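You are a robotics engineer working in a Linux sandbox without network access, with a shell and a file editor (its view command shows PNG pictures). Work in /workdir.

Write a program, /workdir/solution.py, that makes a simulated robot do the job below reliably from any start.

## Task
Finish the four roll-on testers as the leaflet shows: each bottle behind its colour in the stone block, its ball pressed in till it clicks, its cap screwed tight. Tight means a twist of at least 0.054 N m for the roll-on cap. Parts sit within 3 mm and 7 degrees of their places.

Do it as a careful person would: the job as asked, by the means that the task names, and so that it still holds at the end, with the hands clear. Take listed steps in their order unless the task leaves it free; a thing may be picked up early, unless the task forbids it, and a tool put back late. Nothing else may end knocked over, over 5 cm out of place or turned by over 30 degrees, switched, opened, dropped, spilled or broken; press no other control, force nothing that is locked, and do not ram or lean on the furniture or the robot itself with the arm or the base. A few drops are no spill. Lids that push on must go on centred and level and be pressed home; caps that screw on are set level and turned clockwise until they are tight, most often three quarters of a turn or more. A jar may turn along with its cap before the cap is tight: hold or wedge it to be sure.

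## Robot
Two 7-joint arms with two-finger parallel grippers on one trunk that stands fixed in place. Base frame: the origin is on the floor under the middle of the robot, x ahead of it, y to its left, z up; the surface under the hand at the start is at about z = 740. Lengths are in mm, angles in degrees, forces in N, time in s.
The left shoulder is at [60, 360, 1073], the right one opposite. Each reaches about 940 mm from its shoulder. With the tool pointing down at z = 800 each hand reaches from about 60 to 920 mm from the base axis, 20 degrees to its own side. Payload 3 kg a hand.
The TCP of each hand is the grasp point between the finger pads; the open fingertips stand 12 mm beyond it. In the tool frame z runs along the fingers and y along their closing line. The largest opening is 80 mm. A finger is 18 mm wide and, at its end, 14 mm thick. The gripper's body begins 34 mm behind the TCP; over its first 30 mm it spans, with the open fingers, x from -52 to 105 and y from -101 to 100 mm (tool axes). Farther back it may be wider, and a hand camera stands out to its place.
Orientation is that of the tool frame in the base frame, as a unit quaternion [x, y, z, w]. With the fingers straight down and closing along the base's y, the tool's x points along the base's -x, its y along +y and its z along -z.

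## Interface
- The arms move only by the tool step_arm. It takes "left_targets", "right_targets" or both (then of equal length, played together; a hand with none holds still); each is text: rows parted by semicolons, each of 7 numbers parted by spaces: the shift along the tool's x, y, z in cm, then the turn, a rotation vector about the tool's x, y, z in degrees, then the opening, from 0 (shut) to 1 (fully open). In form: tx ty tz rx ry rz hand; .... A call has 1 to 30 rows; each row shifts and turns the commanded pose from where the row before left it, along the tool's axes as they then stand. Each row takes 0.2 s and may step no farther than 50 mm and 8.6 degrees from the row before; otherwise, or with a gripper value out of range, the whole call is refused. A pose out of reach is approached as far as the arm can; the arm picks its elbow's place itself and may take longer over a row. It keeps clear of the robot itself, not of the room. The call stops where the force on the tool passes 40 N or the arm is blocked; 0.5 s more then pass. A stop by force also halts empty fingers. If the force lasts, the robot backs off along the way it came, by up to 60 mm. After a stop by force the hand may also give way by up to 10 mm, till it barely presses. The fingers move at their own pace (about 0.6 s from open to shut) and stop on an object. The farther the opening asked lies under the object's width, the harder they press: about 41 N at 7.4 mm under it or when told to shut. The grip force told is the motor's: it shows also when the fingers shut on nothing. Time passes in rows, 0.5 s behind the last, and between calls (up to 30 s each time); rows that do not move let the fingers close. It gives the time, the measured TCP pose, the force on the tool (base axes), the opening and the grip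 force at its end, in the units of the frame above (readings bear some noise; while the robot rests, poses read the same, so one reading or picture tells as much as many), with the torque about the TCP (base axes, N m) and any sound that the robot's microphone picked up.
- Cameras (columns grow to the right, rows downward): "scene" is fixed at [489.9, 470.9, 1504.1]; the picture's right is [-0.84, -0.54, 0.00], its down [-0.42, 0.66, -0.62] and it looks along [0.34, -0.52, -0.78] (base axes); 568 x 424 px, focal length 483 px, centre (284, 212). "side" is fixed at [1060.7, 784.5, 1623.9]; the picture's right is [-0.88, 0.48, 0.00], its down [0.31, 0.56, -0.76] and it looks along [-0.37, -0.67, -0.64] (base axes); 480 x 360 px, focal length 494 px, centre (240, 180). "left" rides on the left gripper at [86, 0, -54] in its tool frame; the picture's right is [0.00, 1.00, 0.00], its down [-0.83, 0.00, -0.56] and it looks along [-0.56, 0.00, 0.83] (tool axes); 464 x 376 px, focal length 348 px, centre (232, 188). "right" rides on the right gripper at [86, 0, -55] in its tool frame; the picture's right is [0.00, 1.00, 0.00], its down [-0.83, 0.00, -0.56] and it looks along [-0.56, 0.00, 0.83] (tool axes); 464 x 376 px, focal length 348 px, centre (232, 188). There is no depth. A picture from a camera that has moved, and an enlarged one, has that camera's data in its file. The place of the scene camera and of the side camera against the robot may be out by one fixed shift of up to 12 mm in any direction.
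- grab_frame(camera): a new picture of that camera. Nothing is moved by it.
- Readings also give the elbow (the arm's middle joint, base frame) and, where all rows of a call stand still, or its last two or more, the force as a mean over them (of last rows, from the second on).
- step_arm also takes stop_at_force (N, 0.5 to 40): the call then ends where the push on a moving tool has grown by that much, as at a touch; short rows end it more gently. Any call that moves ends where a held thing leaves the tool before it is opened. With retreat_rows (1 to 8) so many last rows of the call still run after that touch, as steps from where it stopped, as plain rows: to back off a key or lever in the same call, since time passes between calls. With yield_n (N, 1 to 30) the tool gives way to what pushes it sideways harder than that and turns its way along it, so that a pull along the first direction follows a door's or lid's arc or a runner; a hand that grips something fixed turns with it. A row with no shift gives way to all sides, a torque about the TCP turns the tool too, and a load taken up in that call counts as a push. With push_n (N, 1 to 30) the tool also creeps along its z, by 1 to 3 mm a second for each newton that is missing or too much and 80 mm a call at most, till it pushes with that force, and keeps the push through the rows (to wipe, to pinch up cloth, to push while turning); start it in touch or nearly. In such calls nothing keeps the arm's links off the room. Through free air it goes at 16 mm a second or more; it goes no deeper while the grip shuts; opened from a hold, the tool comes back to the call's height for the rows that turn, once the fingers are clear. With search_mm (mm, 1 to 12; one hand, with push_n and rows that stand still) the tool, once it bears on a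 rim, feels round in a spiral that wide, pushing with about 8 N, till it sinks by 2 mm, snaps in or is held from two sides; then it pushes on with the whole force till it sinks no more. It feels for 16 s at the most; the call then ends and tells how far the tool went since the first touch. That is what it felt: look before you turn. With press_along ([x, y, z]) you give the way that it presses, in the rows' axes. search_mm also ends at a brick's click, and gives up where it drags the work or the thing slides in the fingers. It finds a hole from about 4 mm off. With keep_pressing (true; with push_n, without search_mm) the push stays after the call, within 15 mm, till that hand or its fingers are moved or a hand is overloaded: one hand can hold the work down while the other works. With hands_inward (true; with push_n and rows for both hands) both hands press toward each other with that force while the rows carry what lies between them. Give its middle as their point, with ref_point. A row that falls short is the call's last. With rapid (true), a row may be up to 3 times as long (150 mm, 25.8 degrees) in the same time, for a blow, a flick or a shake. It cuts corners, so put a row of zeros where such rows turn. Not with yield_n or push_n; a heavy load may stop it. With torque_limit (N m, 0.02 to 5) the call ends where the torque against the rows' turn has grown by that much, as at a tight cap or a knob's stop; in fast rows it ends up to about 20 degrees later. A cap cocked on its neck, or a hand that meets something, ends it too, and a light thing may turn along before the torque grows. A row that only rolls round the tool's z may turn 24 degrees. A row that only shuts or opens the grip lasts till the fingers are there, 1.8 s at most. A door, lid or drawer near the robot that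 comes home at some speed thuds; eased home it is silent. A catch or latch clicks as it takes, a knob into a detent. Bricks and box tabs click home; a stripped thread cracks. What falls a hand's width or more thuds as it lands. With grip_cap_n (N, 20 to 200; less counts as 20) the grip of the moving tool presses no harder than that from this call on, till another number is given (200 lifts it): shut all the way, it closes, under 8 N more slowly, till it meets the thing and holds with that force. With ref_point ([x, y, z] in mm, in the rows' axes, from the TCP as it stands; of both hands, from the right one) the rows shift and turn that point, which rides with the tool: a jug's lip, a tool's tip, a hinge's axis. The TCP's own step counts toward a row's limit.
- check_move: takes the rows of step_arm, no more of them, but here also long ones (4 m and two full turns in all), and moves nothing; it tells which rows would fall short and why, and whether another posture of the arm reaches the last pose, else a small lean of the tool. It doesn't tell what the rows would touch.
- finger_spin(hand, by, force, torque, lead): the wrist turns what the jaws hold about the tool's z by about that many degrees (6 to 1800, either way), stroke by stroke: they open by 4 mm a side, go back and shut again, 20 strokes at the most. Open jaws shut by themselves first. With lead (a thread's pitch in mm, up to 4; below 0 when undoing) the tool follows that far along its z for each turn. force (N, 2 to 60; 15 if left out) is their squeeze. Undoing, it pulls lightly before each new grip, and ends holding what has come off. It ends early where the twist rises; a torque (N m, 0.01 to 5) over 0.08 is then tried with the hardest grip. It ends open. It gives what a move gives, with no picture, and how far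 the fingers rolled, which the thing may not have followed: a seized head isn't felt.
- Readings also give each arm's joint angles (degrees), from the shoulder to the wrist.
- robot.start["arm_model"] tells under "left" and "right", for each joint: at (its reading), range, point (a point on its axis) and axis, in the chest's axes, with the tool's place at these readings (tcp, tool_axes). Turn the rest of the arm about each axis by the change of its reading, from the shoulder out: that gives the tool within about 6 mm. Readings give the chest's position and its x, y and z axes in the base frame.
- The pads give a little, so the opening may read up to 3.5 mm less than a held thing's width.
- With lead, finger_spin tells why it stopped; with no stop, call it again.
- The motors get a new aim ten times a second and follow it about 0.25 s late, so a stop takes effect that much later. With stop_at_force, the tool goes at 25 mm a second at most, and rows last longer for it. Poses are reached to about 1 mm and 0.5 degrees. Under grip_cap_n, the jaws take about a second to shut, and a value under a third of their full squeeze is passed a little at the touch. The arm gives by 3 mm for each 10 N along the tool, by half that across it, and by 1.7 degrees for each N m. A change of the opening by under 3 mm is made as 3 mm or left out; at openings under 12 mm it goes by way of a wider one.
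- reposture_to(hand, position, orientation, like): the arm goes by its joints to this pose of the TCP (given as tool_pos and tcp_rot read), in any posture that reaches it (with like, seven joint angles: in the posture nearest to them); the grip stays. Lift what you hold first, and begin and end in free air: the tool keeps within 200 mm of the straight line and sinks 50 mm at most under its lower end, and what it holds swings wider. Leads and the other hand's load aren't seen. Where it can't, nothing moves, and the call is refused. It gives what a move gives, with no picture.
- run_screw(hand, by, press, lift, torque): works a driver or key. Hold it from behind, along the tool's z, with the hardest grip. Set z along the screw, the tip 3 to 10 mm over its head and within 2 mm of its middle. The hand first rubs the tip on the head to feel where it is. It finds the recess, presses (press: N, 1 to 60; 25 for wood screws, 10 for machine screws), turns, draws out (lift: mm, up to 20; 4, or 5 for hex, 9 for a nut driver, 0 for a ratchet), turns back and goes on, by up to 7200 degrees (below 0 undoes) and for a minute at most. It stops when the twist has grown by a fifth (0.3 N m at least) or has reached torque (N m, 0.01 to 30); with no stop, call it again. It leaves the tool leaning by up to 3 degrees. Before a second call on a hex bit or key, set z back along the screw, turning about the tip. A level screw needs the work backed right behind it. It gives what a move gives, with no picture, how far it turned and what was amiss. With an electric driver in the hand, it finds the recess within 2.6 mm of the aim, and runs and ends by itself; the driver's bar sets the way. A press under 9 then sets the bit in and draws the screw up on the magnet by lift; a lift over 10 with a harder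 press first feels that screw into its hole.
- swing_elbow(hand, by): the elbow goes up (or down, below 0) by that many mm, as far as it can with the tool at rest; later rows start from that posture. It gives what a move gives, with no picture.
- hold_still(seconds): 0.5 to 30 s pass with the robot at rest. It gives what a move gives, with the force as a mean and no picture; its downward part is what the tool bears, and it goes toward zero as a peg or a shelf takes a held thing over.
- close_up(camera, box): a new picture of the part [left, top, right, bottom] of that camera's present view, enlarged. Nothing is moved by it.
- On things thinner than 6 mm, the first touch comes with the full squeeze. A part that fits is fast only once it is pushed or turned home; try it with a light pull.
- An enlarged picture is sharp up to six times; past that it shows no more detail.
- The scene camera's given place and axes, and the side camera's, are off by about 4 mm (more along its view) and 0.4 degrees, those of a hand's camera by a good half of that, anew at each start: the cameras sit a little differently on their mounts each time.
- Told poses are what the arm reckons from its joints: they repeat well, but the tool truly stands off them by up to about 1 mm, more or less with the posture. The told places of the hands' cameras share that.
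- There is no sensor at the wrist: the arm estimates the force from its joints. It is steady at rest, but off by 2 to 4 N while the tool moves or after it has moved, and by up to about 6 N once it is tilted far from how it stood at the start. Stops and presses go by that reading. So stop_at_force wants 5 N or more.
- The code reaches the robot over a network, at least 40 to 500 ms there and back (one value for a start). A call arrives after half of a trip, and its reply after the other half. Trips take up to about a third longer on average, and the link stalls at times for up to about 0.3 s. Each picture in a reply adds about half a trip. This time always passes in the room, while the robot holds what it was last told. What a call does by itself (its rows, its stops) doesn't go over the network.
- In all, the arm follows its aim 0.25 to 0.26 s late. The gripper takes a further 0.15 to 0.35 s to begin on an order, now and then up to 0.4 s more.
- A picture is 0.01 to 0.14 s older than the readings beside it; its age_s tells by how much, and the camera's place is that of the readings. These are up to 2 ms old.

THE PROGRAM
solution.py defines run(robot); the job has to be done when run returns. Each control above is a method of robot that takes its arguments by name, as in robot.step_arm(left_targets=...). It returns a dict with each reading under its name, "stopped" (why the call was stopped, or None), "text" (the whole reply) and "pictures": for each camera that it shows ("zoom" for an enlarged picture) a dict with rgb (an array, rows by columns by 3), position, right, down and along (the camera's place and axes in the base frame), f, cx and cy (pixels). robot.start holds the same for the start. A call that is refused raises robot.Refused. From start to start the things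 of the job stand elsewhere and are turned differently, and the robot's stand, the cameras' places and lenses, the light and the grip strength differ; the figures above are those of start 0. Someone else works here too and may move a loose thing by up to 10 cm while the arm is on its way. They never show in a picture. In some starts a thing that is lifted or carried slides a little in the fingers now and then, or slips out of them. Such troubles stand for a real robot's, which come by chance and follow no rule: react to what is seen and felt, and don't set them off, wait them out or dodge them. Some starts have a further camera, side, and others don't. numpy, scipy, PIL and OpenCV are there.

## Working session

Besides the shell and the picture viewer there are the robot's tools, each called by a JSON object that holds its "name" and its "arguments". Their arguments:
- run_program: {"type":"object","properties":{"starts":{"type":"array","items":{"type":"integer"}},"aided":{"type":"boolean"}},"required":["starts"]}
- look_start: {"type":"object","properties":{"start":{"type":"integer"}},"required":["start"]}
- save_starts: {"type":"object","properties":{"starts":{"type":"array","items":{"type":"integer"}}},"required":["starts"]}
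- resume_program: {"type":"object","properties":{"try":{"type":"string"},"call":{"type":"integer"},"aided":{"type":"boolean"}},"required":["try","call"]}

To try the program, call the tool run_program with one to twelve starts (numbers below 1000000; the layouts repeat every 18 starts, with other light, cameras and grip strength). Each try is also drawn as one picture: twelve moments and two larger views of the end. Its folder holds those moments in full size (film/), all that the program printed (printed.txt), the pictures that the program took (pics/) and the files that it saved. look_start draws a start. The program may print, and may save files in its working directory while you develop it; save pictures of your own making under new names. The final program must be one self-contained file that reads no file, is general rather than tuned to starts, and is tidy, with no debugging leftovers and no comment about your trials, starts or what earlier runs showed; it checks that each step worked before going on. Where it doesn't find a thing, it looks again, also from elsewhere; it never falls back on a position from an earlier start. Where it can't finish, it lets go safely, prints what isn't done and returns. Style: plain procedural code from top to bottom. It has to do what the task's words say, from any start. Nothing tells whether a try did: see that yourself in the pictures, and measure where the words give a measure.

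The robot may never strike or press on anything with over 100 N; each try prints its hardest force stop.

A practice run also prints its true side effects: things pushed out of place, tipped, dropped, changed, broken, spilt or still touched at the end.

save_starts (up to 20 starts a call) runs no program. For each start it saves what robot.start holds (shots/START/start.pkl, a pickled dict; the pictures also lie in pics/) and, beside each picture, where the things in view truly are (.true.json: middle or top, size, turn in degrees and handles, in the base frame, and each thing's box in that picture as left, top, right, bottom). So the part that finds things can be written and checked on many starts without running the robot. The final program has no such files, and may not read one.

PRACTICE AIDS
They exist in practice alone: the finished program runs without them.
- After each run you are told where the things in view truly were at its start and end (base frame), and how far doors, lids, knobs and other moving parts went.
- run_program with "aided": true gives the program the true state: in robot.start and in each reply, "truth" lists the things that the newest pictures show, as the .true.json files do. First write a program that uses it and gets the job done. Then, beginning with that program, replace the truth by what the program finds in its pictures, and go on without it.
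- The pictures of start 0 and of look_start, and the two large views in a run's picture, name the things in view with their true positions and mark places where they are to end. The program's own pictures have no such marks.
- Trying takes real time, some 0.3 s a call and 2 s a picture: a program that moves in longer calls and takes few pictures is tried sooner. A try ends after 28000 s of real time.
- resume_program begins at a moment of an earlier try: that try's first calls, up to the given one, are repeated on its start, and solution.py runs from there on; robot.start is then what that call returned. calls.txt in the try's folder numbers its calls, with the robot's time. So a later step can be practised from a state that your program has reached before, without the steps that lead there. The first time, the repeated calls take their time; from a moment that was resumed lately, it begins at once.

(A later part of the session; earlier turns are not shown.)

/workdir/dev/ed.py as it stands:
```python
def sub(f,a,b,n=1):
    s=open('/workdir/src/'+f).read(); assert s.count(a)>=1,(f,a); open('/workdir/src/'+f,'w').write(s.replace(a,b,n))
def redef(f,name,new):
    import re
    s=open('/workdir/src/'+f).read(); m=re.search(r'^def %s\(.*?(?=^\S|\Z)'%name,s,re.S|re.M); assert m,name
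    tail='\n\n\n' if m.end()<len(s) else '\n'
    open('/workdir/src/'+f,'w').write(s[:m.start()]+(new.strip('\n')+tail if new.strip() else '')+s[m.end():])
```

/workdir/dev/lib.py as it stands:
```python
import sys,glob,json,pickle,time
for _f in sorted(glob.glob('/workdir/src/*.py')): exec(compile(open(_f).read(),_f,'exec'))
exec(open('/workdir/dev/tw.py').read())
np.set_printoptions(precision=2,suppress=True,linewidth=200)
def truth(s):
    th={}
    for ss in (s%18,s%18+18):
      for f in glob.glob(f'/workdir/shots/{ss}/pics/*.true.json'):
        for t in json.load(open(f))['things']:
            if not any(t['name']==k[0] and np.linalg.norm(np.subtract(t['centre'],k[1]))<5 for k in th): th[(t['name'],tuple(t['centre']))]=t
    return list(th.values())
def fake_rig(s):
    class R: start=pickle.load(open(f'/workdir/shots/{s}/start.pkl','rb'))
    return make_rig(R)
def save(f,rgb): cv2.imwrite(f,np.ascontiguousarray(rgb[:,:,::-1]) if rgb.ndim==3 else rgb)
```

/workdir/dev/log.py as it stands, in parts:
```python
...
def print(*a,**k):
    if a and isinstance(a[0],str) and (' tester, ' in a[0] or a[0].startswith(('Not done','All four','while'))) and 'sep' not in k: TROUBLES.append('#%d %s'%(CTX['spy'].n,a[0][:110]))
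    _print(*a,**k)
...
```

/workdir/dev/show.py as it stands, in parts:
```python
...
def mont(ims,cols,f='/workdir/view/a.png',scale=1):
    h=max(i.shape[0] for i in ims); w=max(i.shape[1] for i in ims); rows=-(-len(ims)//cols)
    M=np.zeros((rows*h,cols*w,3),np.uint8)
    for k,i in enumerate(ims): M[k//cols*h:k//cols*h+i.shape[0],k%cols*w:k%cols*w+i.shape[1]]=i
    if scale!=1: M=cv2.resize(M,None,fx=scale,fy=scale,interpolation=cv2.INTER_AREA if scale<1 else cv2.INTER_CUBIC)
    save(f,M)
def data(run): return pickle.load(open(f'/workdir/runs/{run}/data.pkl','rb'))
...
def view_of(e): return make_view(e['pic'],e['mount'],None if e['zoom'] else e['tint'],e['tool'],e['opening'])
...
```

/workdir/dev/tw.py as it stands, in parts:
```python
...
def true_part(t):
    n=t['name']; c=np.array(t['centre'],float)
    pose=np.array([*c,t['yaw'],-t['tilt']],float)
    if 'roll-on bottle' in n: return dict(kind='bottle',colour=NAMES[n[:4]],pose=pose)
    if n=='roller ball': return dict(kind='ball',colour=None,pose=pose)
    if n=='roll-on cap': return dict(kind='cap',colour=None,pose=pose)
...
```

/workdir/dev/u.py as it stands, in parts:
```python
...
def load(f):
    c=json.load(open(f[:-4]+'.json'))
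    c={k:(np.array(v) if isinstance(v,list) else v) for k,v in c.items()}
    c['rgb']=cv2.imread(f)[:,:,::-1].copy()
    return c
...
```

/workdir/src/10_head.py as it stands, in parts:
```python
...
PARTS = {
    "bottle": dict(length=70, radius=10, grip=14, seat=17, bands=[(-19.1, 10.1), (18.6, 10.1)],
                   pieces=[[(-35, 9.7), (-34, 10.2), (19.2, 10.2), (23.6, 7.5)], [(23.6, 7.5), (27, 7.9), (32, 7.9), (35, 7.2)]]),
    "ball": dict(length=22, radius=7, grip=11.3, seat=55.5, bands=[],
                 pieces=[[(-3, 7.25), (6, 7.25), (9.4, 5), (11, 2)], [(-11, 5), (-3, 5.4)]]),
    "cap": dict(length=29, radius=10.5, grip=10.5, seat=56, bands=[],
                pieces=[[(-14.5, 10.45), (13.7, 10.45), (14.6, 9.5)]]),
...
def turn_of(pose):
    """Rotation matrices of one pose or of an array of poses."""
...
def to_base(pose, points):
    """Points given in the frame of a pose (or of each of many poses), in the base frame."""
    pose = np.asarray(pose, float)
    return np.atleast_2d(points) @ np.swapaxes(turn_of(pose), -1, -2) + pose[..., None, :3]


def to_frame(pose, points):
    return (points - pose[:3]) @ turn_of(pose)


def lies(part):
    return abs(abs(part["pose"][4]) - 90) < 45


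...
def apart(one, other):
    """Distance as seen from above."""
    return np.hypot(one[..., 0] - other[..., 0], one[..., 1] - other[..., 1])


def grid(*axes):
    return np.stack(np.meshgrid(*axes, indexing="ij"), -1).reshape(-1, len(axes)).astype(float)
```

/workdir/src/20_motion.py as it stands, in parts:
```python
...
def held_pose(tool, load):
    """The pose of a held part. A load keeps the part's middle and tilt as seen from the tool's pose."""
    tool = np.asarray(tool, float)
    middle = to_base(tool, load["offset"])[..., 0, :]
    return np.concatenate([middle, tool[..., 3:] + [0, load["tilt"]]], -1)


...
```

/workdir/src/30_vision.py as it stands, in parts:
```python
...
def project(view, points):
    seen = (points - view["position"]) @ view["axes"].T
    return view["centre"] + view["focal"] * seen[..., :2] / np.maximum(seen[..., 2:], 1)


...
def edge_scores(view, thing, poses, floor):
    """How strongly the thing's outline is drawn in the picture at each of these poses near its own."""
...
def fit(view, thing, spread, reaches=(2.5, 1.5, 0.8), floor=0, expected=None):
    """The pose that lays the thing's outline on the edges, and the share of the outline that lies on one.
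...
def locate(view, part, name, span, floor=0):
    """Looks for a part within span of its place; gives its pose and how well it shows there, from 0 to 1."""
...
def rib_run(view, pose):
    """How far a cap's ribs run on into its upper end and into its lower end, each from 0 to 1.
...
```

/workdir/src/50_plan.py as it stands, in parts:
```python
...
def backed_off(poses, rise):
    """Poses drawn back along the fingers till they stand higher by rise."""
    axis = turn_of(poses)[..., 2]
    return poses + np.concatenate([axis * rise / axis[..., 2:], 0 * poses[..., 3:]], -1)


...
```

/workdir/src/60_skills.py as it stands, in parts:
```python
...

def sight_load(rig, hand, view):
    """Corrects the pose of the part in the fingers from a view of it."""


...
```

View /workdir/view/a.png

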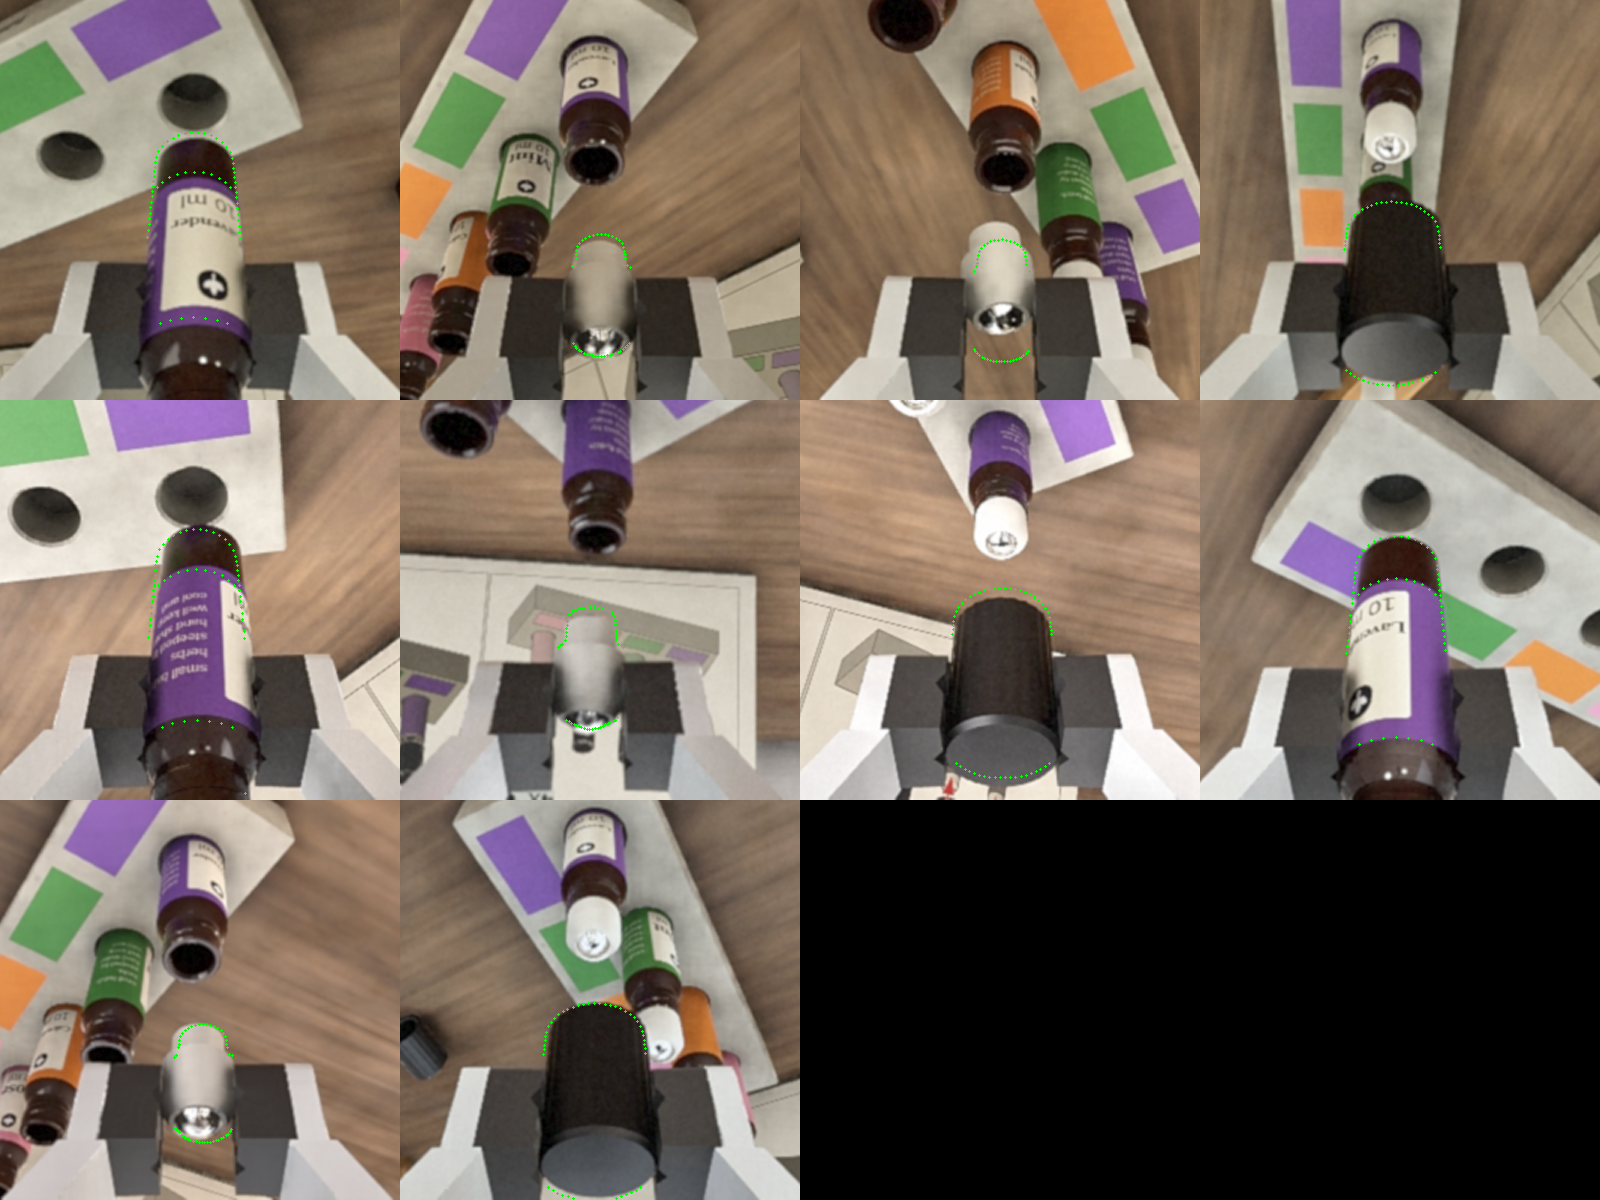

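```bash
cd /workdir/dev && cp -r ../src ../src_020 && python3 - <<'EOF'
from ed import *
sub('10_head.py','"cap": dict(length=29, radius=10.5, grip=10.5, seat=56, bands=[],','"cap": dict(length=29, radius=10.5, grip=10.5, seat=56, bands=[(-14.5, 10.45), (14.4, 9.8)],')
sub('10_head.py','"ball": dict(length=22, radius=7, grip=11.3, seat=55.5, bands=[],','"ball": dict(length=22, radius=7, grip=11.3, seat=55.5, bands=[(9.4, 4.3)],')
redef('60_skills.py','sight_load','''
def slid_pose(view, tool, load):
    """The pose in which a held part shows: it may have sunk in the fingers and turned about their closing line."""
    pose = held_pose(tool, load)
    level = turn_of(tool * [0, 0, 0, 1, 0])
    slides = grid(np.arange(-4, 4.1, 1), (-0.6, 0, 0.6), np.arange(-9, 3.1, 0.6), (0,), np.arange(-18, 19, 2))
    tools = tool + np.column_stack([slides[:, :3] @ level.T, slides[:, 3:]])
    poses = held_pose(tools, load)
    scores = edge_scores(view, dict(kind=load["kind"], pose=pose), poses, 0)
    size = np.linalg.norm(slides / [1.2, 3, 2.5, 1, 5], axis=1)
    weights = np.exp((scores - scores.max()) / 0.015 - np.minimum(size ** 2 / 2, 1.5 * size))
    return weights @ poses / weights.sum(), scores.max(), scores[size < 1].max()


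def sight_load(rig, hand, view):
    """Corrects the pose of the part in the fingers from a view of it."""
''')
EOF
cat > t_load.py <<'EOF'
from show import *
import os
rows=[]
rng=np.random.default_rng(1)
for run in sorted(os.listdir('/workdir/runs')):
    if not os.path.exists(f'/workdir/runs/{run}/data.pkl') or run<'017': continue
    for e in data(run).get('log',[]):
        if e['tag'] in('aim','set_down') and e['load'] and 'offset' in e['load'] and e['truth']:
            k=e['load']['kind']; hp=held_pose(e['tool'],e['load'])
            T=[t for t in e['truth'] if (true_part(t) or {}).get('kind')==k]
            if not T: continue
            t=min(T,key=lambda t:np.linalg.norm(t['centre']-hp[:3]))
            if np.linalg.norm(t['centre']-hp[:3])>12: continue
            v=view_of(e); L=turn_of(e['tool']*[0,0,0,1,0]); t0=time.time()
            p,s,s0=slid_pose(v,e['tool'],e['load']); dt=time.time()-t0
            d=np.append((p-hp)[:3]@L,p[4]-hp[4]); tr=(t['centre']-hp[:3])@L
            # perturbed belief
            tool2=e['tool']+np.array([*(L@[rng.uniform(-1,1),0,rng.uniform(2,7)]),0,rng.uniform(-10,10)])
            hp2=held_pose(tool2,e['load']); ld2=dict(kind=k,offset=to_frame(e['tool'],hp2[:3]),tilt=hp2[4]-e['tool'][4])
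            p2,s2,s20=slid_pose(v,e['tool'],ld2)
            tip=lambda q:to_base(q,[0,0,-PARTS[k]['length']/2])[0]
            rows.append((k,run,e['n'],e['tool'][4],d,tr,t['tilt'],s,s0,np.append((tip(p2)-tip(hp))@L,p2[4]-hp[4]),s2,s20))
pickle.dump(rows,open('/tmp/rows.pkl','wb')); print('time',dt)
for k in PARTS:
  for tilted in (0,1):
    R=[r for r in rows if r[0]==k and (abs(r[3])>30)==tilted]
    if not R: continue
    D=np.array([r[4] for r in R]); P=np.array([r[9] for r in R])
    print(k,tilted,len(R),'est mean',D.mean(0),'sd',D.std(0),'true sd',np.std([r[5] for r in R],0),'perturbed tip err mean',P.mean(0),'sd',P.std(0),'score %.2f'%np.mean([r[7] for r in R]))
    for r in R:
        if np.abs(r[4][:3]-r[5]).max()>2 or abs(r[4][3])>4 or np.abs(r[9][:3]).max()>3.2 or r[7]-r[8]>0.1: print('   ',r[1],r[2],'%.0f'%r[3],'est',r[4],'true',r[5],r[6],'s %.2f %.2f'%r[7:9],'| pert',r[9],'%.2f %.2f'%r[10:])
EOF
python3 t_load.py
```

```text
time 0.1916637420654297
bottle 0 33 est mean [ 0.52  0.05 -0.57  0.46] sd [0.5  0.48 0.68 0.93] true sd [1.04 0.57 0.52] perturbed tip err mean [ 0.42  0.03 -0.02  0.42] sd [0.88 0.48 0.71 0.69] score 0.86
    017_start14 68 16 est [ 1.68 -0.45  0.06  1.07] true [-0.36 -1.01 -0.1 ] 0 s 0.79 0.74 | pert [ 2.14 -0.5   0.17  0.59] 0.81 0.64
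    017_start9 68 0 est [ 1.29  0.59 -0.99  3.24] true [-0.93  0.09  0.6 ] 1 s 0.92 0.90 | pert [1.91 0.58 1.01 2.52] 0.94 0.74
    020_start12 87 0 est [ 0.36  0.6  -1.58 -0.71] true [-0.4   0.02  0.5 ] 1 s 0.91 0.88 | pert [-0.77  0.6  -0.8  -1.31] 0.91 0.76
    020_start6 90 0 est [ 1.48  0.26 -2.05  3.6 ] true [ 0.09  0.19 -0.  ] 1 s 0.95 0.89 | pert [1.07 0.13 0.78 0.67] 0.94 0.85
    020_start6 126 -0 est [-0.29  0.59 -0.91 -0.42] true [-2.39  0.56 -0.9 ] 0 s 0.86 0.86 | pert [-1.11  0.59 -0.18 -0.2 ] 0.87 0.67
    020_start8 131 -0 est [-0.11 -0.57 -1.17 -0.16] true [-2.17 -0.23 -0.1 ] 0 s 0.86 0.86 | pert [-0.41 -0.57 -0.95 -0.08] 0.88 0.74
ball 0 40 est mean [ 0.49 -0.12 -0.27  1.38] sd [0.62 0.35 1.   1.44] true sd [1.01 0.44 0.98] perturbed tip err mean [ 0.28 -0.12  0.23  1.1 ] sd [1.35 0.34 1.2  3.2 ] score 0.63
    017_start9 239 -0 est [ 1.07 -0.    0.01  0.46] true [-0.96  0.13  0.2 ] 1 s 0.67 0.67 | pert [ 0.27 -0.    0.92  1.34] 0.68 0.61
    017_start9 256 0 est [ 0.21 -0.6  -5.54 -0.65] true [-0.66 -0.38 -5.  ] 5 s 0.71 0.26 | pert [-2.32 -0.6  -3.45  1.34] 0.70 0.21
    017_start9 275 0 est [ 0.89  0.56 -0.39 -4.42] true [-0.05 -0.29 -0.28] 91 s 0.66 0.59 | pert [-0.33  0.59  2.33 -9.56] 0.66 0.16
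    020_start0 143 16 est [ 1.09  0.5  -1.08  4.23] true [ 0.12  0.58 -0.68] 1 s 0.60 0.59 | pert [ 1.9   0.54 -0.95  4.44] 0.60 0.32
    020_start0 198 -0 est [0.41 0.09 0.23 0.49] true [-0.97  0.48  0.2 ] 3 s 0.62 0.60 | pert [ -3.86   0.25   3.46 -12.02] 0.62 0.54
    020_start12 146 0 est [ 0.4  -0.6  -0.98  1.03] true [-1.75 -1.19  0.2 ] 0 s 0.65 0.63 | pert [ 1.24 -0.6  -1.73  0.05] 0.68 0.38
    020_start12 164 0 est [ 0.7  -0.44 -0.95  0.17] true [-1.68 -0.44  0.3 ] 0 s 0.70 0.70 | pert [-0.26 -0.59  0.32  1.59] 0.74 0.31
    020_start3 181 0 est [ 1.09  0.   -0.49  1.31] true [-1.05  1.19  1.  ] 2 s 0.70 0.69 | pert [ 1.26  0.01 -0.39  1.22] 0.71 0.20
    020_start8 153 16 est [ 2.23 -0.59  0.21  4.57] true [ 1.65 -0.51  0.82] 2 s 0.54 0.49 | pert [ 2.01 -0.55  0.89  5.41] 0.56 0.27
ball 1 1 est mean [ 2.06 -0.6  -0.36  1.41] sd [0. 0. 0. 0.] true sd [0. 0. 0.] perturbed tip err mean [ 2.49 -0.6   0.1  -2.74] sd [0. 0. 0. 0.] score 0.88
    017_start9 289 55 est [ 2.06 -0.6  -0.36  1.41] true [-0.93  0.23 -1.12] 1 s 0.88 0.83 | pert [ 2.49 -0.6   0.1  -2.74] 0.86 0.14
cap 0 41 est mean [ 0.67  0.12 -0.46  1.8 ] sd [0.59 0.36 0.66 2.77] true sd [1.04 0.5  0.6 ] perturbed tip err mean [0.77 0.11 0.15 2.99] sd [0.74 0.35 1.4  2.6 ] score 0.83
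    017_start14 236 16 est [ 0.45  0.4   0.18 -0.71] true [-1.94 -0.3   1.  ] 1 s 0.93 0.93 | pert [-0.27  0.17  0.8   0.75] 0.99 0.27
    020_start0 912 25 est [ -0.06   0.01  -2.84 -12.76] true [-0.66  0.93  1.85] 106 s 0.78 0.46 | pert [-1.25  0.53  6.82 16.05] 0.83 0.32
    020_start1 433 15 est [ 1.12  0.6  -0.79  2.48] true [-2.01 -0.12  0.53] 90 s 0.87 0.86 | pert [-0.17  0.46 -0.08  0.66] 0.74 0.20
    020_start1 700 0 est [0.97 0.59 0.39 4.2 ] true [-1.01  1.02  1.43] 90 s 0.91 0.91 | pert [0.38 0.59 0.89 1.26] 0.88 0.69
    020_start3 389 0 est [ 0.52 -0.4  -0.41 -0.53] true [-1.69 -0.3  -0.1 ] 0 s 0.85 0.85 | pert [ 0.04 -0.4   0.11  0.8 ] 0.98 0.96
    020_start3 425 -0 est [ 1.66 -0.6  -0.86  5.5 ] true [ 0.43 -0.47  0.5 ] 1 s 0.70 0.65 | pert [ 1.43 -0.58  0.66  5.36] 0.83 0.63
    020_start3 428 -0 est [ 0.06  0.33 -0.27  4.24] true [1.16 0.41 1.  ] 0 s 0.85 0.83 | pert [ 1.56  0.31 -0.92  4.  ] 0.96 0.42
    020_start3 634 -0 est [ 0.6   0.12 -1.61  3.67] true [0.59 0.86 0.79] 90 s 0.96 0.96 | pert [ 0.95  0.02 -3.07  5.38] 0.98 0.51
cap 1 44 est mean [ 0.76 -0.07 -0.43  1.16] sd [1.11 0.29 1.14 3.67] true sd [0.95 0.52 0.84] perturbed tip err mean [ 0.68 -0.06  0.23  1.9 ] sd [2.1  0.37 1.36 5.59] score 0.88
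    017_start14 658 55 est [1.79 0.32 0.12 5.2 ] true [-0.55  0.65 -0.95] 2 s 0.96 0.92 | pert [ 3.97  0.38 -0.01  9.23] 0.97 0.59
    017_start14 666 55 est [ 1.55  0.04 -0.06  4.98] true [-0.12  0.2  -1.12] 1 s 0.97 0.93 | pert [ 3.29  0.12 -0.27 10.  ] 0.99 0.62
    017_start14 674 55 est [ 1.45  0.13 -0.01  4.59] true [-0.53 -0.21 -0.31] 1 s 0.96 0.94 | pert [3.2  0.07 0.28 5.13] 0.96 0.23
    017_start14 682 -35 est [ 0.29  0.17 -2.51  2.66] true [-0.05 -0.06 -0.34] 89 s 0.94 0.93 | pert [-0.07  0.4  -1.86  3.65] 0.94 0.92
    017_start14 716 55 est [ 0.94 -0.22  1.96  5.29] true [-0.81 -1.34  1.22] 1 s 0.91 0.88 | pert [ 2.64 -0.36  2.34  4.43] 0.93 0.45
    020_start0 487 -50 est [ 1.    0.11 -3.   -0.02] true [-0.19 -0.11 -1.2 ] 96 s 0.74 0.61 | pert [1.63 0.41 1.92 4.8 ] 0.83 0.83
    020_start0 690 45 est [ 1.35  0.09 -1.14 -1.96] true [ 0.22 -0.02 -1.1 ] 1 s 0.72 0.68 | pert [ 3.91  0.52  0.74 15.3 ] 0.73 0.10
    020_start0 739 40 est [3.28 0.17 0.73 1.22] true [ 0.66 -0.21  0.39] 0 s 0.84 0.69 | pert [-0.07  0.29  0.18 -2.93] 0.69 0.02
    020_start0 747 40 est [ 0.83  0.5  -0.02 -9.13] true [-0.31  0.06  0.7 ] 16 s 0.62 0.50 | pert [-1.79  0.17  3.08 -6.26] 0.73 0.69
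    020_start0 750 -50 est [ 0.74 -0.06 -2.43 -0.79] true [ 0.79 -0.4   0.61] 106 s 0.51 0.47 | pert [-1.66 -0.11  4.39 -2.6 ] 0.77 0.64
    020_start0 785 55 est [ 2.43 -0.02  0.37  6.33] true [ 2.37  0.38 -0.25] 1 s 0.77 0.69 | pert [ 3.02 -0.    1.38  5.65] 0.67 0.37
    020_start0 821 55 est [1.84 0.03 0.74 5.09] true [ 0.21  0.23 -0.21] 1 s 0.83 0.78 | pert [3.98 0.25 1.04 6.22] 0.69 0.49
    020_start0 897 -65 est [-2.29  0.05 -2.96 -9.49] true [ 1.94 -0.39  0.18] 15 s 0.63 0.33 | pert [ -3.89   0.02   2.56 -11.18] 0.64 0.29
    020_start0 904 -65 est [-2.19 -0.02 -2.14 -9.67] true [ 1.38 -0.86  0.19] 16 s 0.64 0.35 | pert [ -4.56  -0.04   0.13 -10.24] 0.62 0.24
    020_start1 494 40 est [ 1.4  -0.21 -0.01  0.22] true [-0.8  -0.5  -0.59] 1 s 1.00 0.99 | pert [-1.67 -0.58 -0.32 -5.42] 1.00 0.07
    020_start1 645 55 est [ 1.3  -0.01 -0.75  5.4 ] true [-0.33  0.26 -1.2 ] 0 s 0.95 0.90 | pert [ 2.82  0.02 -0.16  1.5 ] 0.94 0.42
    020_start3 650 50 est [ 0.86 -0.6  -0.25  3.48] true [-2.65 -0.75 -0.11] 1 s 0.96 0.96 | pert [ 1.02 -0.6  -0.41  4.27] 0.96 0.35
    020_start6 413 50 est [-0.57  0.08 -1.27  4.31] true [-0.22 -0.11 -0.4 ] 1 s 0.94 0.88 | pert [ 3.18  0.27 -0.21 10.  ] 0.99 0.12
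    020_start6 597 40 est [ 1.98 -0.01  0.07  5.16] true [ 0.69 -0.54 -0.29] 1 s 0.96 0.91 | pert [-2.    0.46 -0.79 -5.8 ] 0.87 0.03
    020_start8 521 55 est [ 1.24 -0.3   0.11  3.44] true [-0.12  0.05  0.51] 1 s 0.97 0.94 | pert [ 4.63 -0.2  -0.02  8.91] 1.00 0.08
```

```bash
cd /workdir/dev && cat > t_load2.py <<'EOF'
from show import *
import os
E=[]
for run in sorted(os.listdir('/workdir/runs')):
    if not os.path.exists(f'/workdir/runs/{run}/data.pkl') or run<'017': continue
    for e in data(run).get('log',[]):
        if e['tag'] in('aim',) and e['load'] and 'offset' in e['load'] and e['truth'] and e['load']['kind']=='cap':
            hp=held_pose(e['tool'],e['load']); T=[t for t in e['truth'] if t['name']=='roll-on cap']
            t=min(T,key=lambda t:np.linalg.norm(t['centre']-hp[:3]))
            if np.linalg.norm(t['centre']-hp[:3])<4 and t['tilt']<2:
                v=view_of(e); v.pop('surfaces'); E.append((v,e['tool'],e['load'],hp))
print(len(E))
for bands,pieces in [([(14.4,9.8)],[(-14.5, 10.45), (13.7, 10.45), (14.6, 9.5)]),
                     ([(14.5,9.6)],[(-14.5, 10.45), (13.7, 10.45), (14.6, 9.5)]),
                     ([(13.7,10.3)],[(-14.5, 10.45), (13.7, 10.45), (14.6, 9.5)]),
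                     ([(14.5,9.4),(13.7,10.3)],[(-14.5, 10.45), (13.7, 10.3), (14.5, 9.4)]),
                     ([(14.5,9.4),(13.7,10.2)],[(-14.5, 10.3), (12, 10.3),(13.7, 10.2), (14.5, 9.4)]),
                     ([(14.2,9.4),(13.4,10.2)],[(-14.2, 10.3), (12, 10.3),(13.4, 10.2), (14.2, 9.4)]),
                     ]:
    PARTS['cap']['bands']=[(pieces[0][0],pieces[0][1])]+bands; PARTS['cap']['pieces']=[pieces]
    for tilted in (0,1):
        D=[]
        for v,tool,load,hp in [x for x in E if (abs(x[1][4])>30)==tilted][:16]:
            p,s,s0=slid_pose(v,tool,load); D.append([*((p-hp)[:3]@turn_of(tool*[0,0,0,1,0])),p[4]-hp[4],s,s-s0])
        print(bands,tilted,np.mean(D,0),np.std(D,0))
EOF
python3 t_load2.py
```

```text
47
[(14.4, 9.8)] 0 [ 0.65  0.12 -0.3   1.84  0.83  0.02] [0.66 0.38 0.57 1.43 0.07 0.02]
[(14.4, 9.8)] 1 [ 1.42 -0.07 -0.07  2.74  0.92  0.04] [0.77 0.23 0.78 2.52 0.09 0.04]
[(14.5, 9.6)] 0 [ 0.62  0.12 -0.31  2.16  0.83  0.01] [0.61 0.38 0.53 1.35 0.07 0.02]
[(14.5, 9.6)] 1 [ 1.41 -0.07 -0.11  2.77  0.92  0.04] [0.78 0.26 0.8  2.47 0.09 0.04]
[(13.7, 10.3)] 0 [ 0.72  0.12 -0.28  0.26  0.83  0.01] [0.56 0.36 0.54 1.31 0.07 0.01]
[(13.7, 10.3)] 1 [ 1.18 -0.06 -0.17  1.99  0.91  0.04] [0.81 0.26 1.02 2.37 0.09 0.03]
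[(14.5, 9.4), (13.7, 10.3)] 0 [ 0.56  0.11 -0.16  0.51  0.79  0.  ] [0.54 0.34 0.53 0.77 0.08 0.01]
[(14.5, 9.4), (13.7, 10.3)] 1 [ 1.21 -0.07 -0.06  1.74  0.92  0.03] [0.79 0.27 0.85 2.42 0.07 0.04]
[(14.5, 9.4), (13.7, 10.2)] 0 [ 0.37  0.1  -0.1   0.43  0.78  0.  ] [0.56 0.34 0.5  0.8  0.08 0.01]
[(14.5, 9.4), (13.7, 10.2)] 1 [ 1.07 -0.12 -0.07  1.49  0.92  0.03] [0.68 0.26 0.8  2.56 0.07 0.03]
[(14.2, 9.4), (13.4, 10.2)] 0 [-0.24  0.09  0.46  0.02  0.78  0.  ] [0.6  0.36 0.51 0.61 0.07 0.01]
[(14.2, 9.4), (13.4, 10.2)] 1 [ 0.32 -0.12 -0.2   1.33  0.91  0.01] [0.74 0.27 0.72 2.66 0.08 0.02]
```

```bash
cd /workdir/dev && python3 - <<'EOF'
from ed import *
sub('10_head.py','bands=[(-14.5, 10.45), (14.4, 9.8)],\n                pieces=[[(-14.5, 10.45), (13.7, 10.45), (14.6, 9.5)]]','bands=[(-14.3, 10.3), (13.5, 10.2), (14.3, 9.4)],\n                pieces=[[(-14.3, 10.3), (13.5, 10.3), (14.3, 9.4)]]')
EOF
cat > t_exam.py <<'EOF'
from show import *
import os
rng=np.random.default_rng(1); res={}
for run in sorted(os.listdir('/workdir/runs')):
    if not os.path.exists(f'/workdir/runs/{run}/data.pkl') or run<(sys.argv[1] if sys.argv[1:] else '017'): continue
    L=data(run).get('log',[])
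    for i,e in enumerate(L):
        if e['tag']=='examine' and not e['zoom'] and e['truth']:
            tcp=backed_off(e['tool'],-40)
            T=[true_part(t) for t in e['truth'] if true_part(t)]
            t=min(T,key=lambda t:np.linalg.norm(t['pose'][:3]-tcp[:3]))
            if np.linalg.norm(t['pose'][:3]-tcp[:3])>32 or t['kind']=='bottle' or t['pose'][2]>790: continue
            lying=lies(t); tp=t['pose'].copy(); tp[4]=-90 if lying else 0
            if t['kind']=='cap': tp[2]=e['world']['table']+(10.5 if lying else 14.5)
            v=view_of(e); part=dict(t,pose=tp+[*rng.uniform(-3,3,2),0,rng.uniform(-8,8)*lying,0])
            flip=lying and t['kind']=='cap' and rng.random()<0.5
            if flip: part['pose'][4]=90
            p,q=locate(v,part,t['kind'],9,739.5 if t['kind']=='cap' or lying else 761.5)
            err=(p-tp)[:3]@turn_of(e['tool']*[0,0,0,1,0]); txt=''
            if t['kind']=='cap':
                sg=-1 if flip else 1
                u,l=rib_run(v,p); m1=sg*(l-u); m2=None
                if i+1<len(L) and L[i+1]['zoom']:
                    z=view_of(L[i+1]); p2=fit(z,dict(part,pose=p),(1,1,0.3,3*lying,0),(1,0.6))[0]; u,l=rib_run(z,p2); m2=sg*(l-u)
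                txt='ribs %.2f %s'%(m1,'%.2f'%m2 if m2 is not None else '')
                bad=m1<0 or (m2 is not None and m2<0.3)
            else: bad=False
            res.setdefault((t['kind'],lying),[]).append([*err,q]+([m1] if t['kind']=='cap' else []))
            if bad or np.abs(err[:2]).max()>1.8 or q<0.55: print(run,e['n'],t['kind'],lying,'tilt %.0f'%e['tool'][4],err,'q %.2f'%q,txt)
for k,r in res.items(): print(k,len(r),np.mean(r,0),np.std(r,0))
EOF
python3 t_exam.py
```

```text
017_start14 650 cap True tilt -36 [ 4.38  5.26 -0.  ] q 0.32 ribs 0.45 
017_start14 710 cap True tilt -35 [4.4 4.9 0. ] q 0.35 ribs 0.24 Traceback (most recent call last):
  File "/workdir/dev/t_exam.py", line 18, in <module>
    p,q=locate(v,part,t['kind'],9,739.5 if t['kind']=='cap' or lying else 761.5)
        ~~~~~~^^^^^^^^^^^^^^^^^^^^^^^^^^^^^^^^^^^^^^^^^^^^^^^^^^^^^^^^^^^^^^^^^^
  File "/workdir/src/30_vision.py", line 347, in locate
    scores = edge_scores(view, dict(part, pose=middle), poses, floor) + 0.4 * looks
             ~~~~~~~~~~~^^^^^^^^^^^^^^^^^^^^^^^^^^^^^^^^^^^^^^^^^^^^^
  File "/workdir/src/30_vision.py", line 283, in edge_scores
    points, _, along = visible_outline(view, thing, floor)
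                       ~~~~~~~~~~~~~~~^^^^^^^^^^^^^^^^^^^^
  File "/workdir/src/30_vision.py", line 274, in visible_outline
    raise Trouble(f"the {thing['kind']} is out of sight")
lib.Trouble: the ball is out of sight
```

```bash
cd /workdir/dev && sed -i "s/739.5 if t\['kind'\]=='cap' or lying else 761.5)/739.5 if t['kind']=='cap' or lying or tp[2]<760 else 761.5)/" t_exam.py && python3 t_exam.py
```

```text
017_start14 650 cap True tilt -36 [ 4.38  5.26 -0.  ] q 0.32 ribs 0.45 
017_start14 710 cap True tilt -35 [4.4 4.9 0. ] q 0.35 ribs 0.24 
020_start0 416 cap True tilt -0 [ 4.84 -5.43  0.  ] q 0.29 ribs 0.17 -0.53
020_start0 420 cap True tilt -0 [ 4.6  -4.52  0.  ] q 0.36 ribs 0.58 
020_start0 435 cap True tilt -50 [ 1.83 -4.41  0.  ] q 0.38 ribs -0.77 
020_start0 513 cap True tilt -50 [ 2.15 -8.3  -0.  ] q 0.35 ribs 0.02 -0.66
020_start0 517 ball True tilt -0 [10.32 -3.28  0.  ] q 0.45 
020_start0 521 cap True tilt -50 [1.97 4.52 0.  ] q 0.34 ribs -0.11 -0.58
020_start0 525 ball True tilt 0 [11.41 -1.99  0.  ] q 0.37 
020_start0 552 cap True tilt -50 [ 2.25 -8.15 -0.  ] q 0.35 ribs 0.13 -0.49
020_start0 556 ball True tilt 0 [1.23 2.67 0.  ] q 0.00 
020_start0 562 cap True tilt -50 [ 2.03 -5.15  0.  ] q 0.37 ribs 0.26 0.25
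020_start0 566 ball True tilt 0 [-11.71   0.3    0.  ] q 0.30 
020_start0 592 cap True tilt -50 [ 2.13 -8.04 -0.  ] q 0.34 ribs -0.24 -0.65
020_start0 596 ball True tilt -0 [10.19 -3.88  0.  ] q 0.42 
020_start0 600 cap True tilt -50 [ 2.02 -8.17 -0.  ] q 0.36 ribs 0.01 -0.53
020_start0 604 ball True tilt -0 [11.45 -0.27  0.  ] q 0.42 
020_start0 630 cap True tilt -50 [ 2.2  -8.24 -0.  ] q 0.29 ribs -0.06 -0.64
020_start0 634 ball True tilt 0 [ 2.65 -0.16  0.  ] q 0.00 
020_start0 640 cap True tilt -50 [ 2.21 -8.24  0.  ] q 0.35 ribs 0.17 -0.69
020_start0 644 ball True tilt -0 [-13.56   0.47  -0.  ] q 0.29 
020_start0 671 cap True tilt 0 [ 4.2  -6.71  0.  ] q 0.26 ribs 0.47 
020_start0 684 cap True tilt -45 [-5.73 -4.11  0.  ] q 0.35 ribs -0.14 
020_start0 721 cap True tilt -50 [1.39 4.07 0.  ] q 0.35 ribs -0.17 0.54
020_start0 727 ball True tilt -50 [-0.04 -2.9   0.  ] q 0.00 
020_start0 732 cap True tilt -50 [1.48 4.27 0.  ] q 0.42 ribs -0.20 
020_start0 777 cap True tilt -35 [ 4.27  3.83 -0.  ] q 0.33 ribs -0.15 
020_start0 815 cap True tilt -35 [6.34 4.01 0.  ] q 0.31 ribs -0.24 
020_start0 852 cap True tilt -35 [-4.77  4.08 -0.  ] q 0.37 ribs 0.13 
020_start0 884 cap True tilt 25 [-3.94 -5.74 -0.  ] q 0.25 ribs -0.46 
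020_start0 941 cap True tilt -35 [ 4.62 -5.24 -0.  ] q 0.32 ribs 0.15 
020_start1 442 cap True tilt -50 [1.38 5.07 0.  ] q 0.33 ribs -0.47 
020_start1 445 cap True tilt -50 [1.47 5.43 0.  ] q 0.40 ribs -1.07 
020_start1 483 cap True tilt -50 [5.89 4.56 0.  ] q 0.33 ribs -0.41 -0.12
020_start1 487 cap True tilt -50 [-7.65  4.5   0.  ] q 0.27 ribs -0.45 
020_start1 638 cap True tilt -35 [-4.96  3.72  0.  ] q 0.35 ribs -0.63 
020_start1 694 cap True tilt 0 [4.26 4.17 0.  ] q 0.31 ribs -0.96 
020_start1 707 cap True tilt -35 [ 4.26 -4.45 -0.  ] q 0.36 ribs 0.21 
020_start1 800 cap True tilt -40 [ 3.73  3.67 -0.  ] q 0.35 ribs 0.82 0.23
020_start12 214 cap False tilt 0 [-2.    0.47  0.03] q 0.87 ribs 0.50 
020_start12 278 cap False tilt 0 [-2.25  1.09  0.06] q 0.92 ribs 0.65 
020_start12 414 cap False tilt -0 [-1.83  0.27  0.06] q 0.87 ribs 0.53 
020_start12 542 cap True tilt -0 [5.63 4.55 0.  ] q 0.35 ribs -0.03 -0.14
020_start12 546 cap True tilt 0 [ 8.35  5.28 -0.  ] q 0.30 ribs 0.07 
020_start12 559 cap True tilt -40 [ 4.49 -0.32 -0.  ] q 0.38 ribs 0.90 
020_start3 528 cap False tilt -0 [-2.7   0.11  0.04] q 0.90 ribs 0.89 
020_start3 641 cap True tilt -40 [-7.63  3.8   0.  ] q 0.38 ribs 0.39 
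020_start3 644 cap True tilt -40 [1.73 6.79 0.  ] q 0.41 ribs -0.07 
020_start6 407 cap True tilt -40 [ 3.84  1.03 -0.  ] q 0.41 ribs -0.35 
020_start6 590 cap True tilt -50 [ 0.1  -4.42  0.  ] q 0.34 ribs 0.56 
020_start6 627 cap True tilt -50 [ 0.49 -5.2   0.  ] q 0.36 ribs 0.83 
020_start6 664 cap True tilt -40 [ 2.44 -0.94  0.  ] q 0.37 ribs 0.14 
020_start6 699 cap True tilt -40 [ 1.88 -5.09  0.  ] q 0.36 ribs 0.92 
020_start6 734 cap True tilt -40 [ 2.97 -5.29 -0.  ] q 0.36 ribs 0.25 
020_start8 515 cap True tilt -35 [4.2  4.46 0.  ] q 0.31 ribs 0.19 
('ball', np.False_) 33 [ 0.29 -0.21  0.01  0.87] [0.78 0.38 0.01 0.04]
('cap', np.False_) 26 [-0.31  0.03  0.03  0.84  0.54] [0.96 0.63 0.02 0.06 0.25]
('cap', np.True_) 63 [ 1.09 -0.48  0.    0.47  0.22] [3.2  4.3  0.01 0.19 0.49]
('ball', np.True_) 11 [ 1.97 -0.61  0.    0.34] [8.3  2.   0.01 0.26]
```

```bash
cd /workdir/dev && python3 - <<'EOF'
s=open('t_exam.py').read()
s=s.replace("            v=view_of(e); part","""            B=min(e['world']['loose'],key=lambda b:apart(b['pose'],tcp))
            if B['kind']!=t['kind'] or apart(B['pose'],tp)>9: continue
            if lying: tp[3:]=B['pose'][3:]
            v=view_of(e); part""").replace("flip=lying and t['kind']=='cap' and rng.random()<0.5","flip=False").replace("rng.uniform(-8,8)*lying","rng.uniform(-3,3)*lying").replace("bad=m1<0 or (m2 is not None and m2<0.3)","bad=lying and (m2 is not None or m1<0.4)")
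open('t_exam.py','w').write(s)
EOF
python3 t_exam.py
```

```text
017_start14 633 cap True tilt -30 [-0.38  0.12  0.  ] q 0.76 ribs -0.57 -0.76
020_start0 416 cap True tilt -0 [ 0.41 -0.54  0.02] q 0.78 ribs -0.26 -0.19
020_start0 473 cap True tilt 0 [ 1.13 -0.4   0.01] q 0.78 ribs -0.37 -0.51
020_start0 513 cap True tilt -50 [ 0.1  -0.71 -0.01] q 0.59 ribs 0.98 1.03
020_start0 521 cap True tilt -50 [-5.9  -1.13  0.02] q 0.61 ribs -0.84 -0.80
020_start0 552 cap True tilt -50 [ 0.05 -0.55 -0.02] q 0.59 ribs 0.98 1.01
020_start0 562 cap True tilt -50 [ 0.26 -0.52 -0.01] q 0.58 ribs 0.93 1.02
020_start0 592 cap True tilt -50 [-0.05 -0.37 -0.02] q 0.54 ribs 0.96 1.02
020_start0 600 cap True tilt -50 [-0.09 -0.63 -0.02] q 0.55 ribs 0.89 1.00
020_start0 630 cap True tilt -50 [-0.03 -0.   -0.01] q 0.47 ribs 0.86 1.00
020_start0 640 cap True tilt -50 [ 0.42 -0.63 -0.01] q 0.59 ribs 0.95 0.98
020_start0 721 cap True tilt -50 [-0.3  -0.54  0.  ] q 0.71 ribs 1.02 0.96
020_start1 423 cap True tilt -50 [-0.03 -0.7  -0.02] q 0.66 ribs -0.84 -0.99
020_start1 427 cap True tilt 15 [-0.12  0.65  0.02] q 0.74 ribs 0.38 
020_start1 483 cap True tilt -50 [ 0.61 -0.13  0.01] q 0.78 ribs -0.68 -0.89
020_start1 621 cap True tilt 0 [ 1.41 -0.41  0.  ] q 0.65 ribs -0.39 -0.23
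020_start1 800 cap True tilt -40 [ 0.17 -0.86  0.01] q 0.71 ribs 0.36 0.81
020_start12 214 cap False tilt 0 [-2.    0.46  0.03] q 0.87 ribs 0.50 
020_start12 278 cap False tilt 0 [-2.25  1.09  0.06] q 0.92 ribs 0.65 
020_start12 414 cap False tilt -0 [-1.83  0.27  0.06] q 0.87 ribs 0.53 
020_start12 542 cap True tilt -0 [ 1.93 -0.35  0.  ] q 0.73 ribs -0.63 -0.83
020_start3 528 cap False tilt -0 [-2.7   0.11  0.04] q 0.90 ribs 0.89 
020_start3 623 cap True tilt -45 [0.39 0.03 0.01] q 0.66 ribs -0.92 -0.84
020_start3 641 cap True tilt -40 [-1.96 -0.46  0.02] q 0.73 ribs 0.72 
020_start3 644 cap True tilt -40 [-2.19 -0.6  -0.  ] q 0.70 ribs 0.74 
020_start6 388 cap True tilt -40 [-0.91 -0.78 -0.  ] q 0.66 ribs -0.87 -0.80
020_start6 510 cap True tilt -45 [-1.37 -0.99 -0.01] q 0.66 ribs 0.43 0.62
020_start6 514 cap True tilt -45 [-0.58  0.12 -0.  ] q 0.71 ribs -0.32 -0.74
020_start6 518 cap True tilt -45 [-1.13 -0.7  -0.01] q 0.69 ribs 0.60 0.64
020_start6 522 cap True tilt -45 [-0.26  0.31  0.01] q 0.68 ribs -0.61 -0.82
020_start6 545 cap True tilt -45 [-1.41 -0.71  0.  ] q 0.66 ribs 0.47 0.61
020_start6 549 cap True tilt 0 [-1.9  -0.84  0.04] q 0.77 ribs -0.16 -0.53
020_start6 699 cap True tilt -40 [-1.97 -0.38 -0.02] q 0.70 ribs 0.48 
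020_start8 495 cap True tilt -35 [ 0.58  0.21 -0.  ] q 0.75 ribs -0.62 -0.79
('ball', np.False_) 33 [ 0.28 -0.21  0.01  0.87] [0.77 0.38 0.01 0.04]
('cap', np.False_) 26 [-0.31  0.03  0.03  0.84  0.54] [0.96 0.63 0.02 0.06 0.25]
('cap', np.True_) 63 [-0.35 -0.27  0.01  0.69  0.44] [1.08 0.54 0.02 0.07 0.58]
('ball', np.True_) 2 [-0.16  1.15  0.01  0.76] [0.15 0.08 0.01 0.04]
```

```bash
cd /workdir/dev && cat > t_v.py <<'EOF'
from show import *
ims=[]
for a in sys.argv[1:]:
    run,n=a.split(':'); 
    for e in data(run)['log']:
        if e['n']==int(n):
            v=view_of(e); tcp=backed_off(e['tool'],-40); B=min(e['world']['loose'],key=lambda b:apart(b['pose'],tcp))
            s=(348/v['focal'])*3.5
            raw=cv2.resize(e['pic']['rgb'],None,fx=s,fy=s,interpolation=cv2.INTER_CUBIC); c=(project(v,B['pose'][:3])*s).astype(int); raw=cv2.copyMakeBorder(raw,190,190,190,190,0)[c[1]:c[1]+380,c[0]:c[0]+380]
            ims.append((255*(raw/255.)**0.55).astype(np.uint8))
mont(ims,4)
EOF
python3 t_v.py 020_start0:521 020_start0:522 020_start0:417 020_start0:474 020_start1:622 020_start12:543 020_start6:550 020_start1:427
```

```text
(no output)
```

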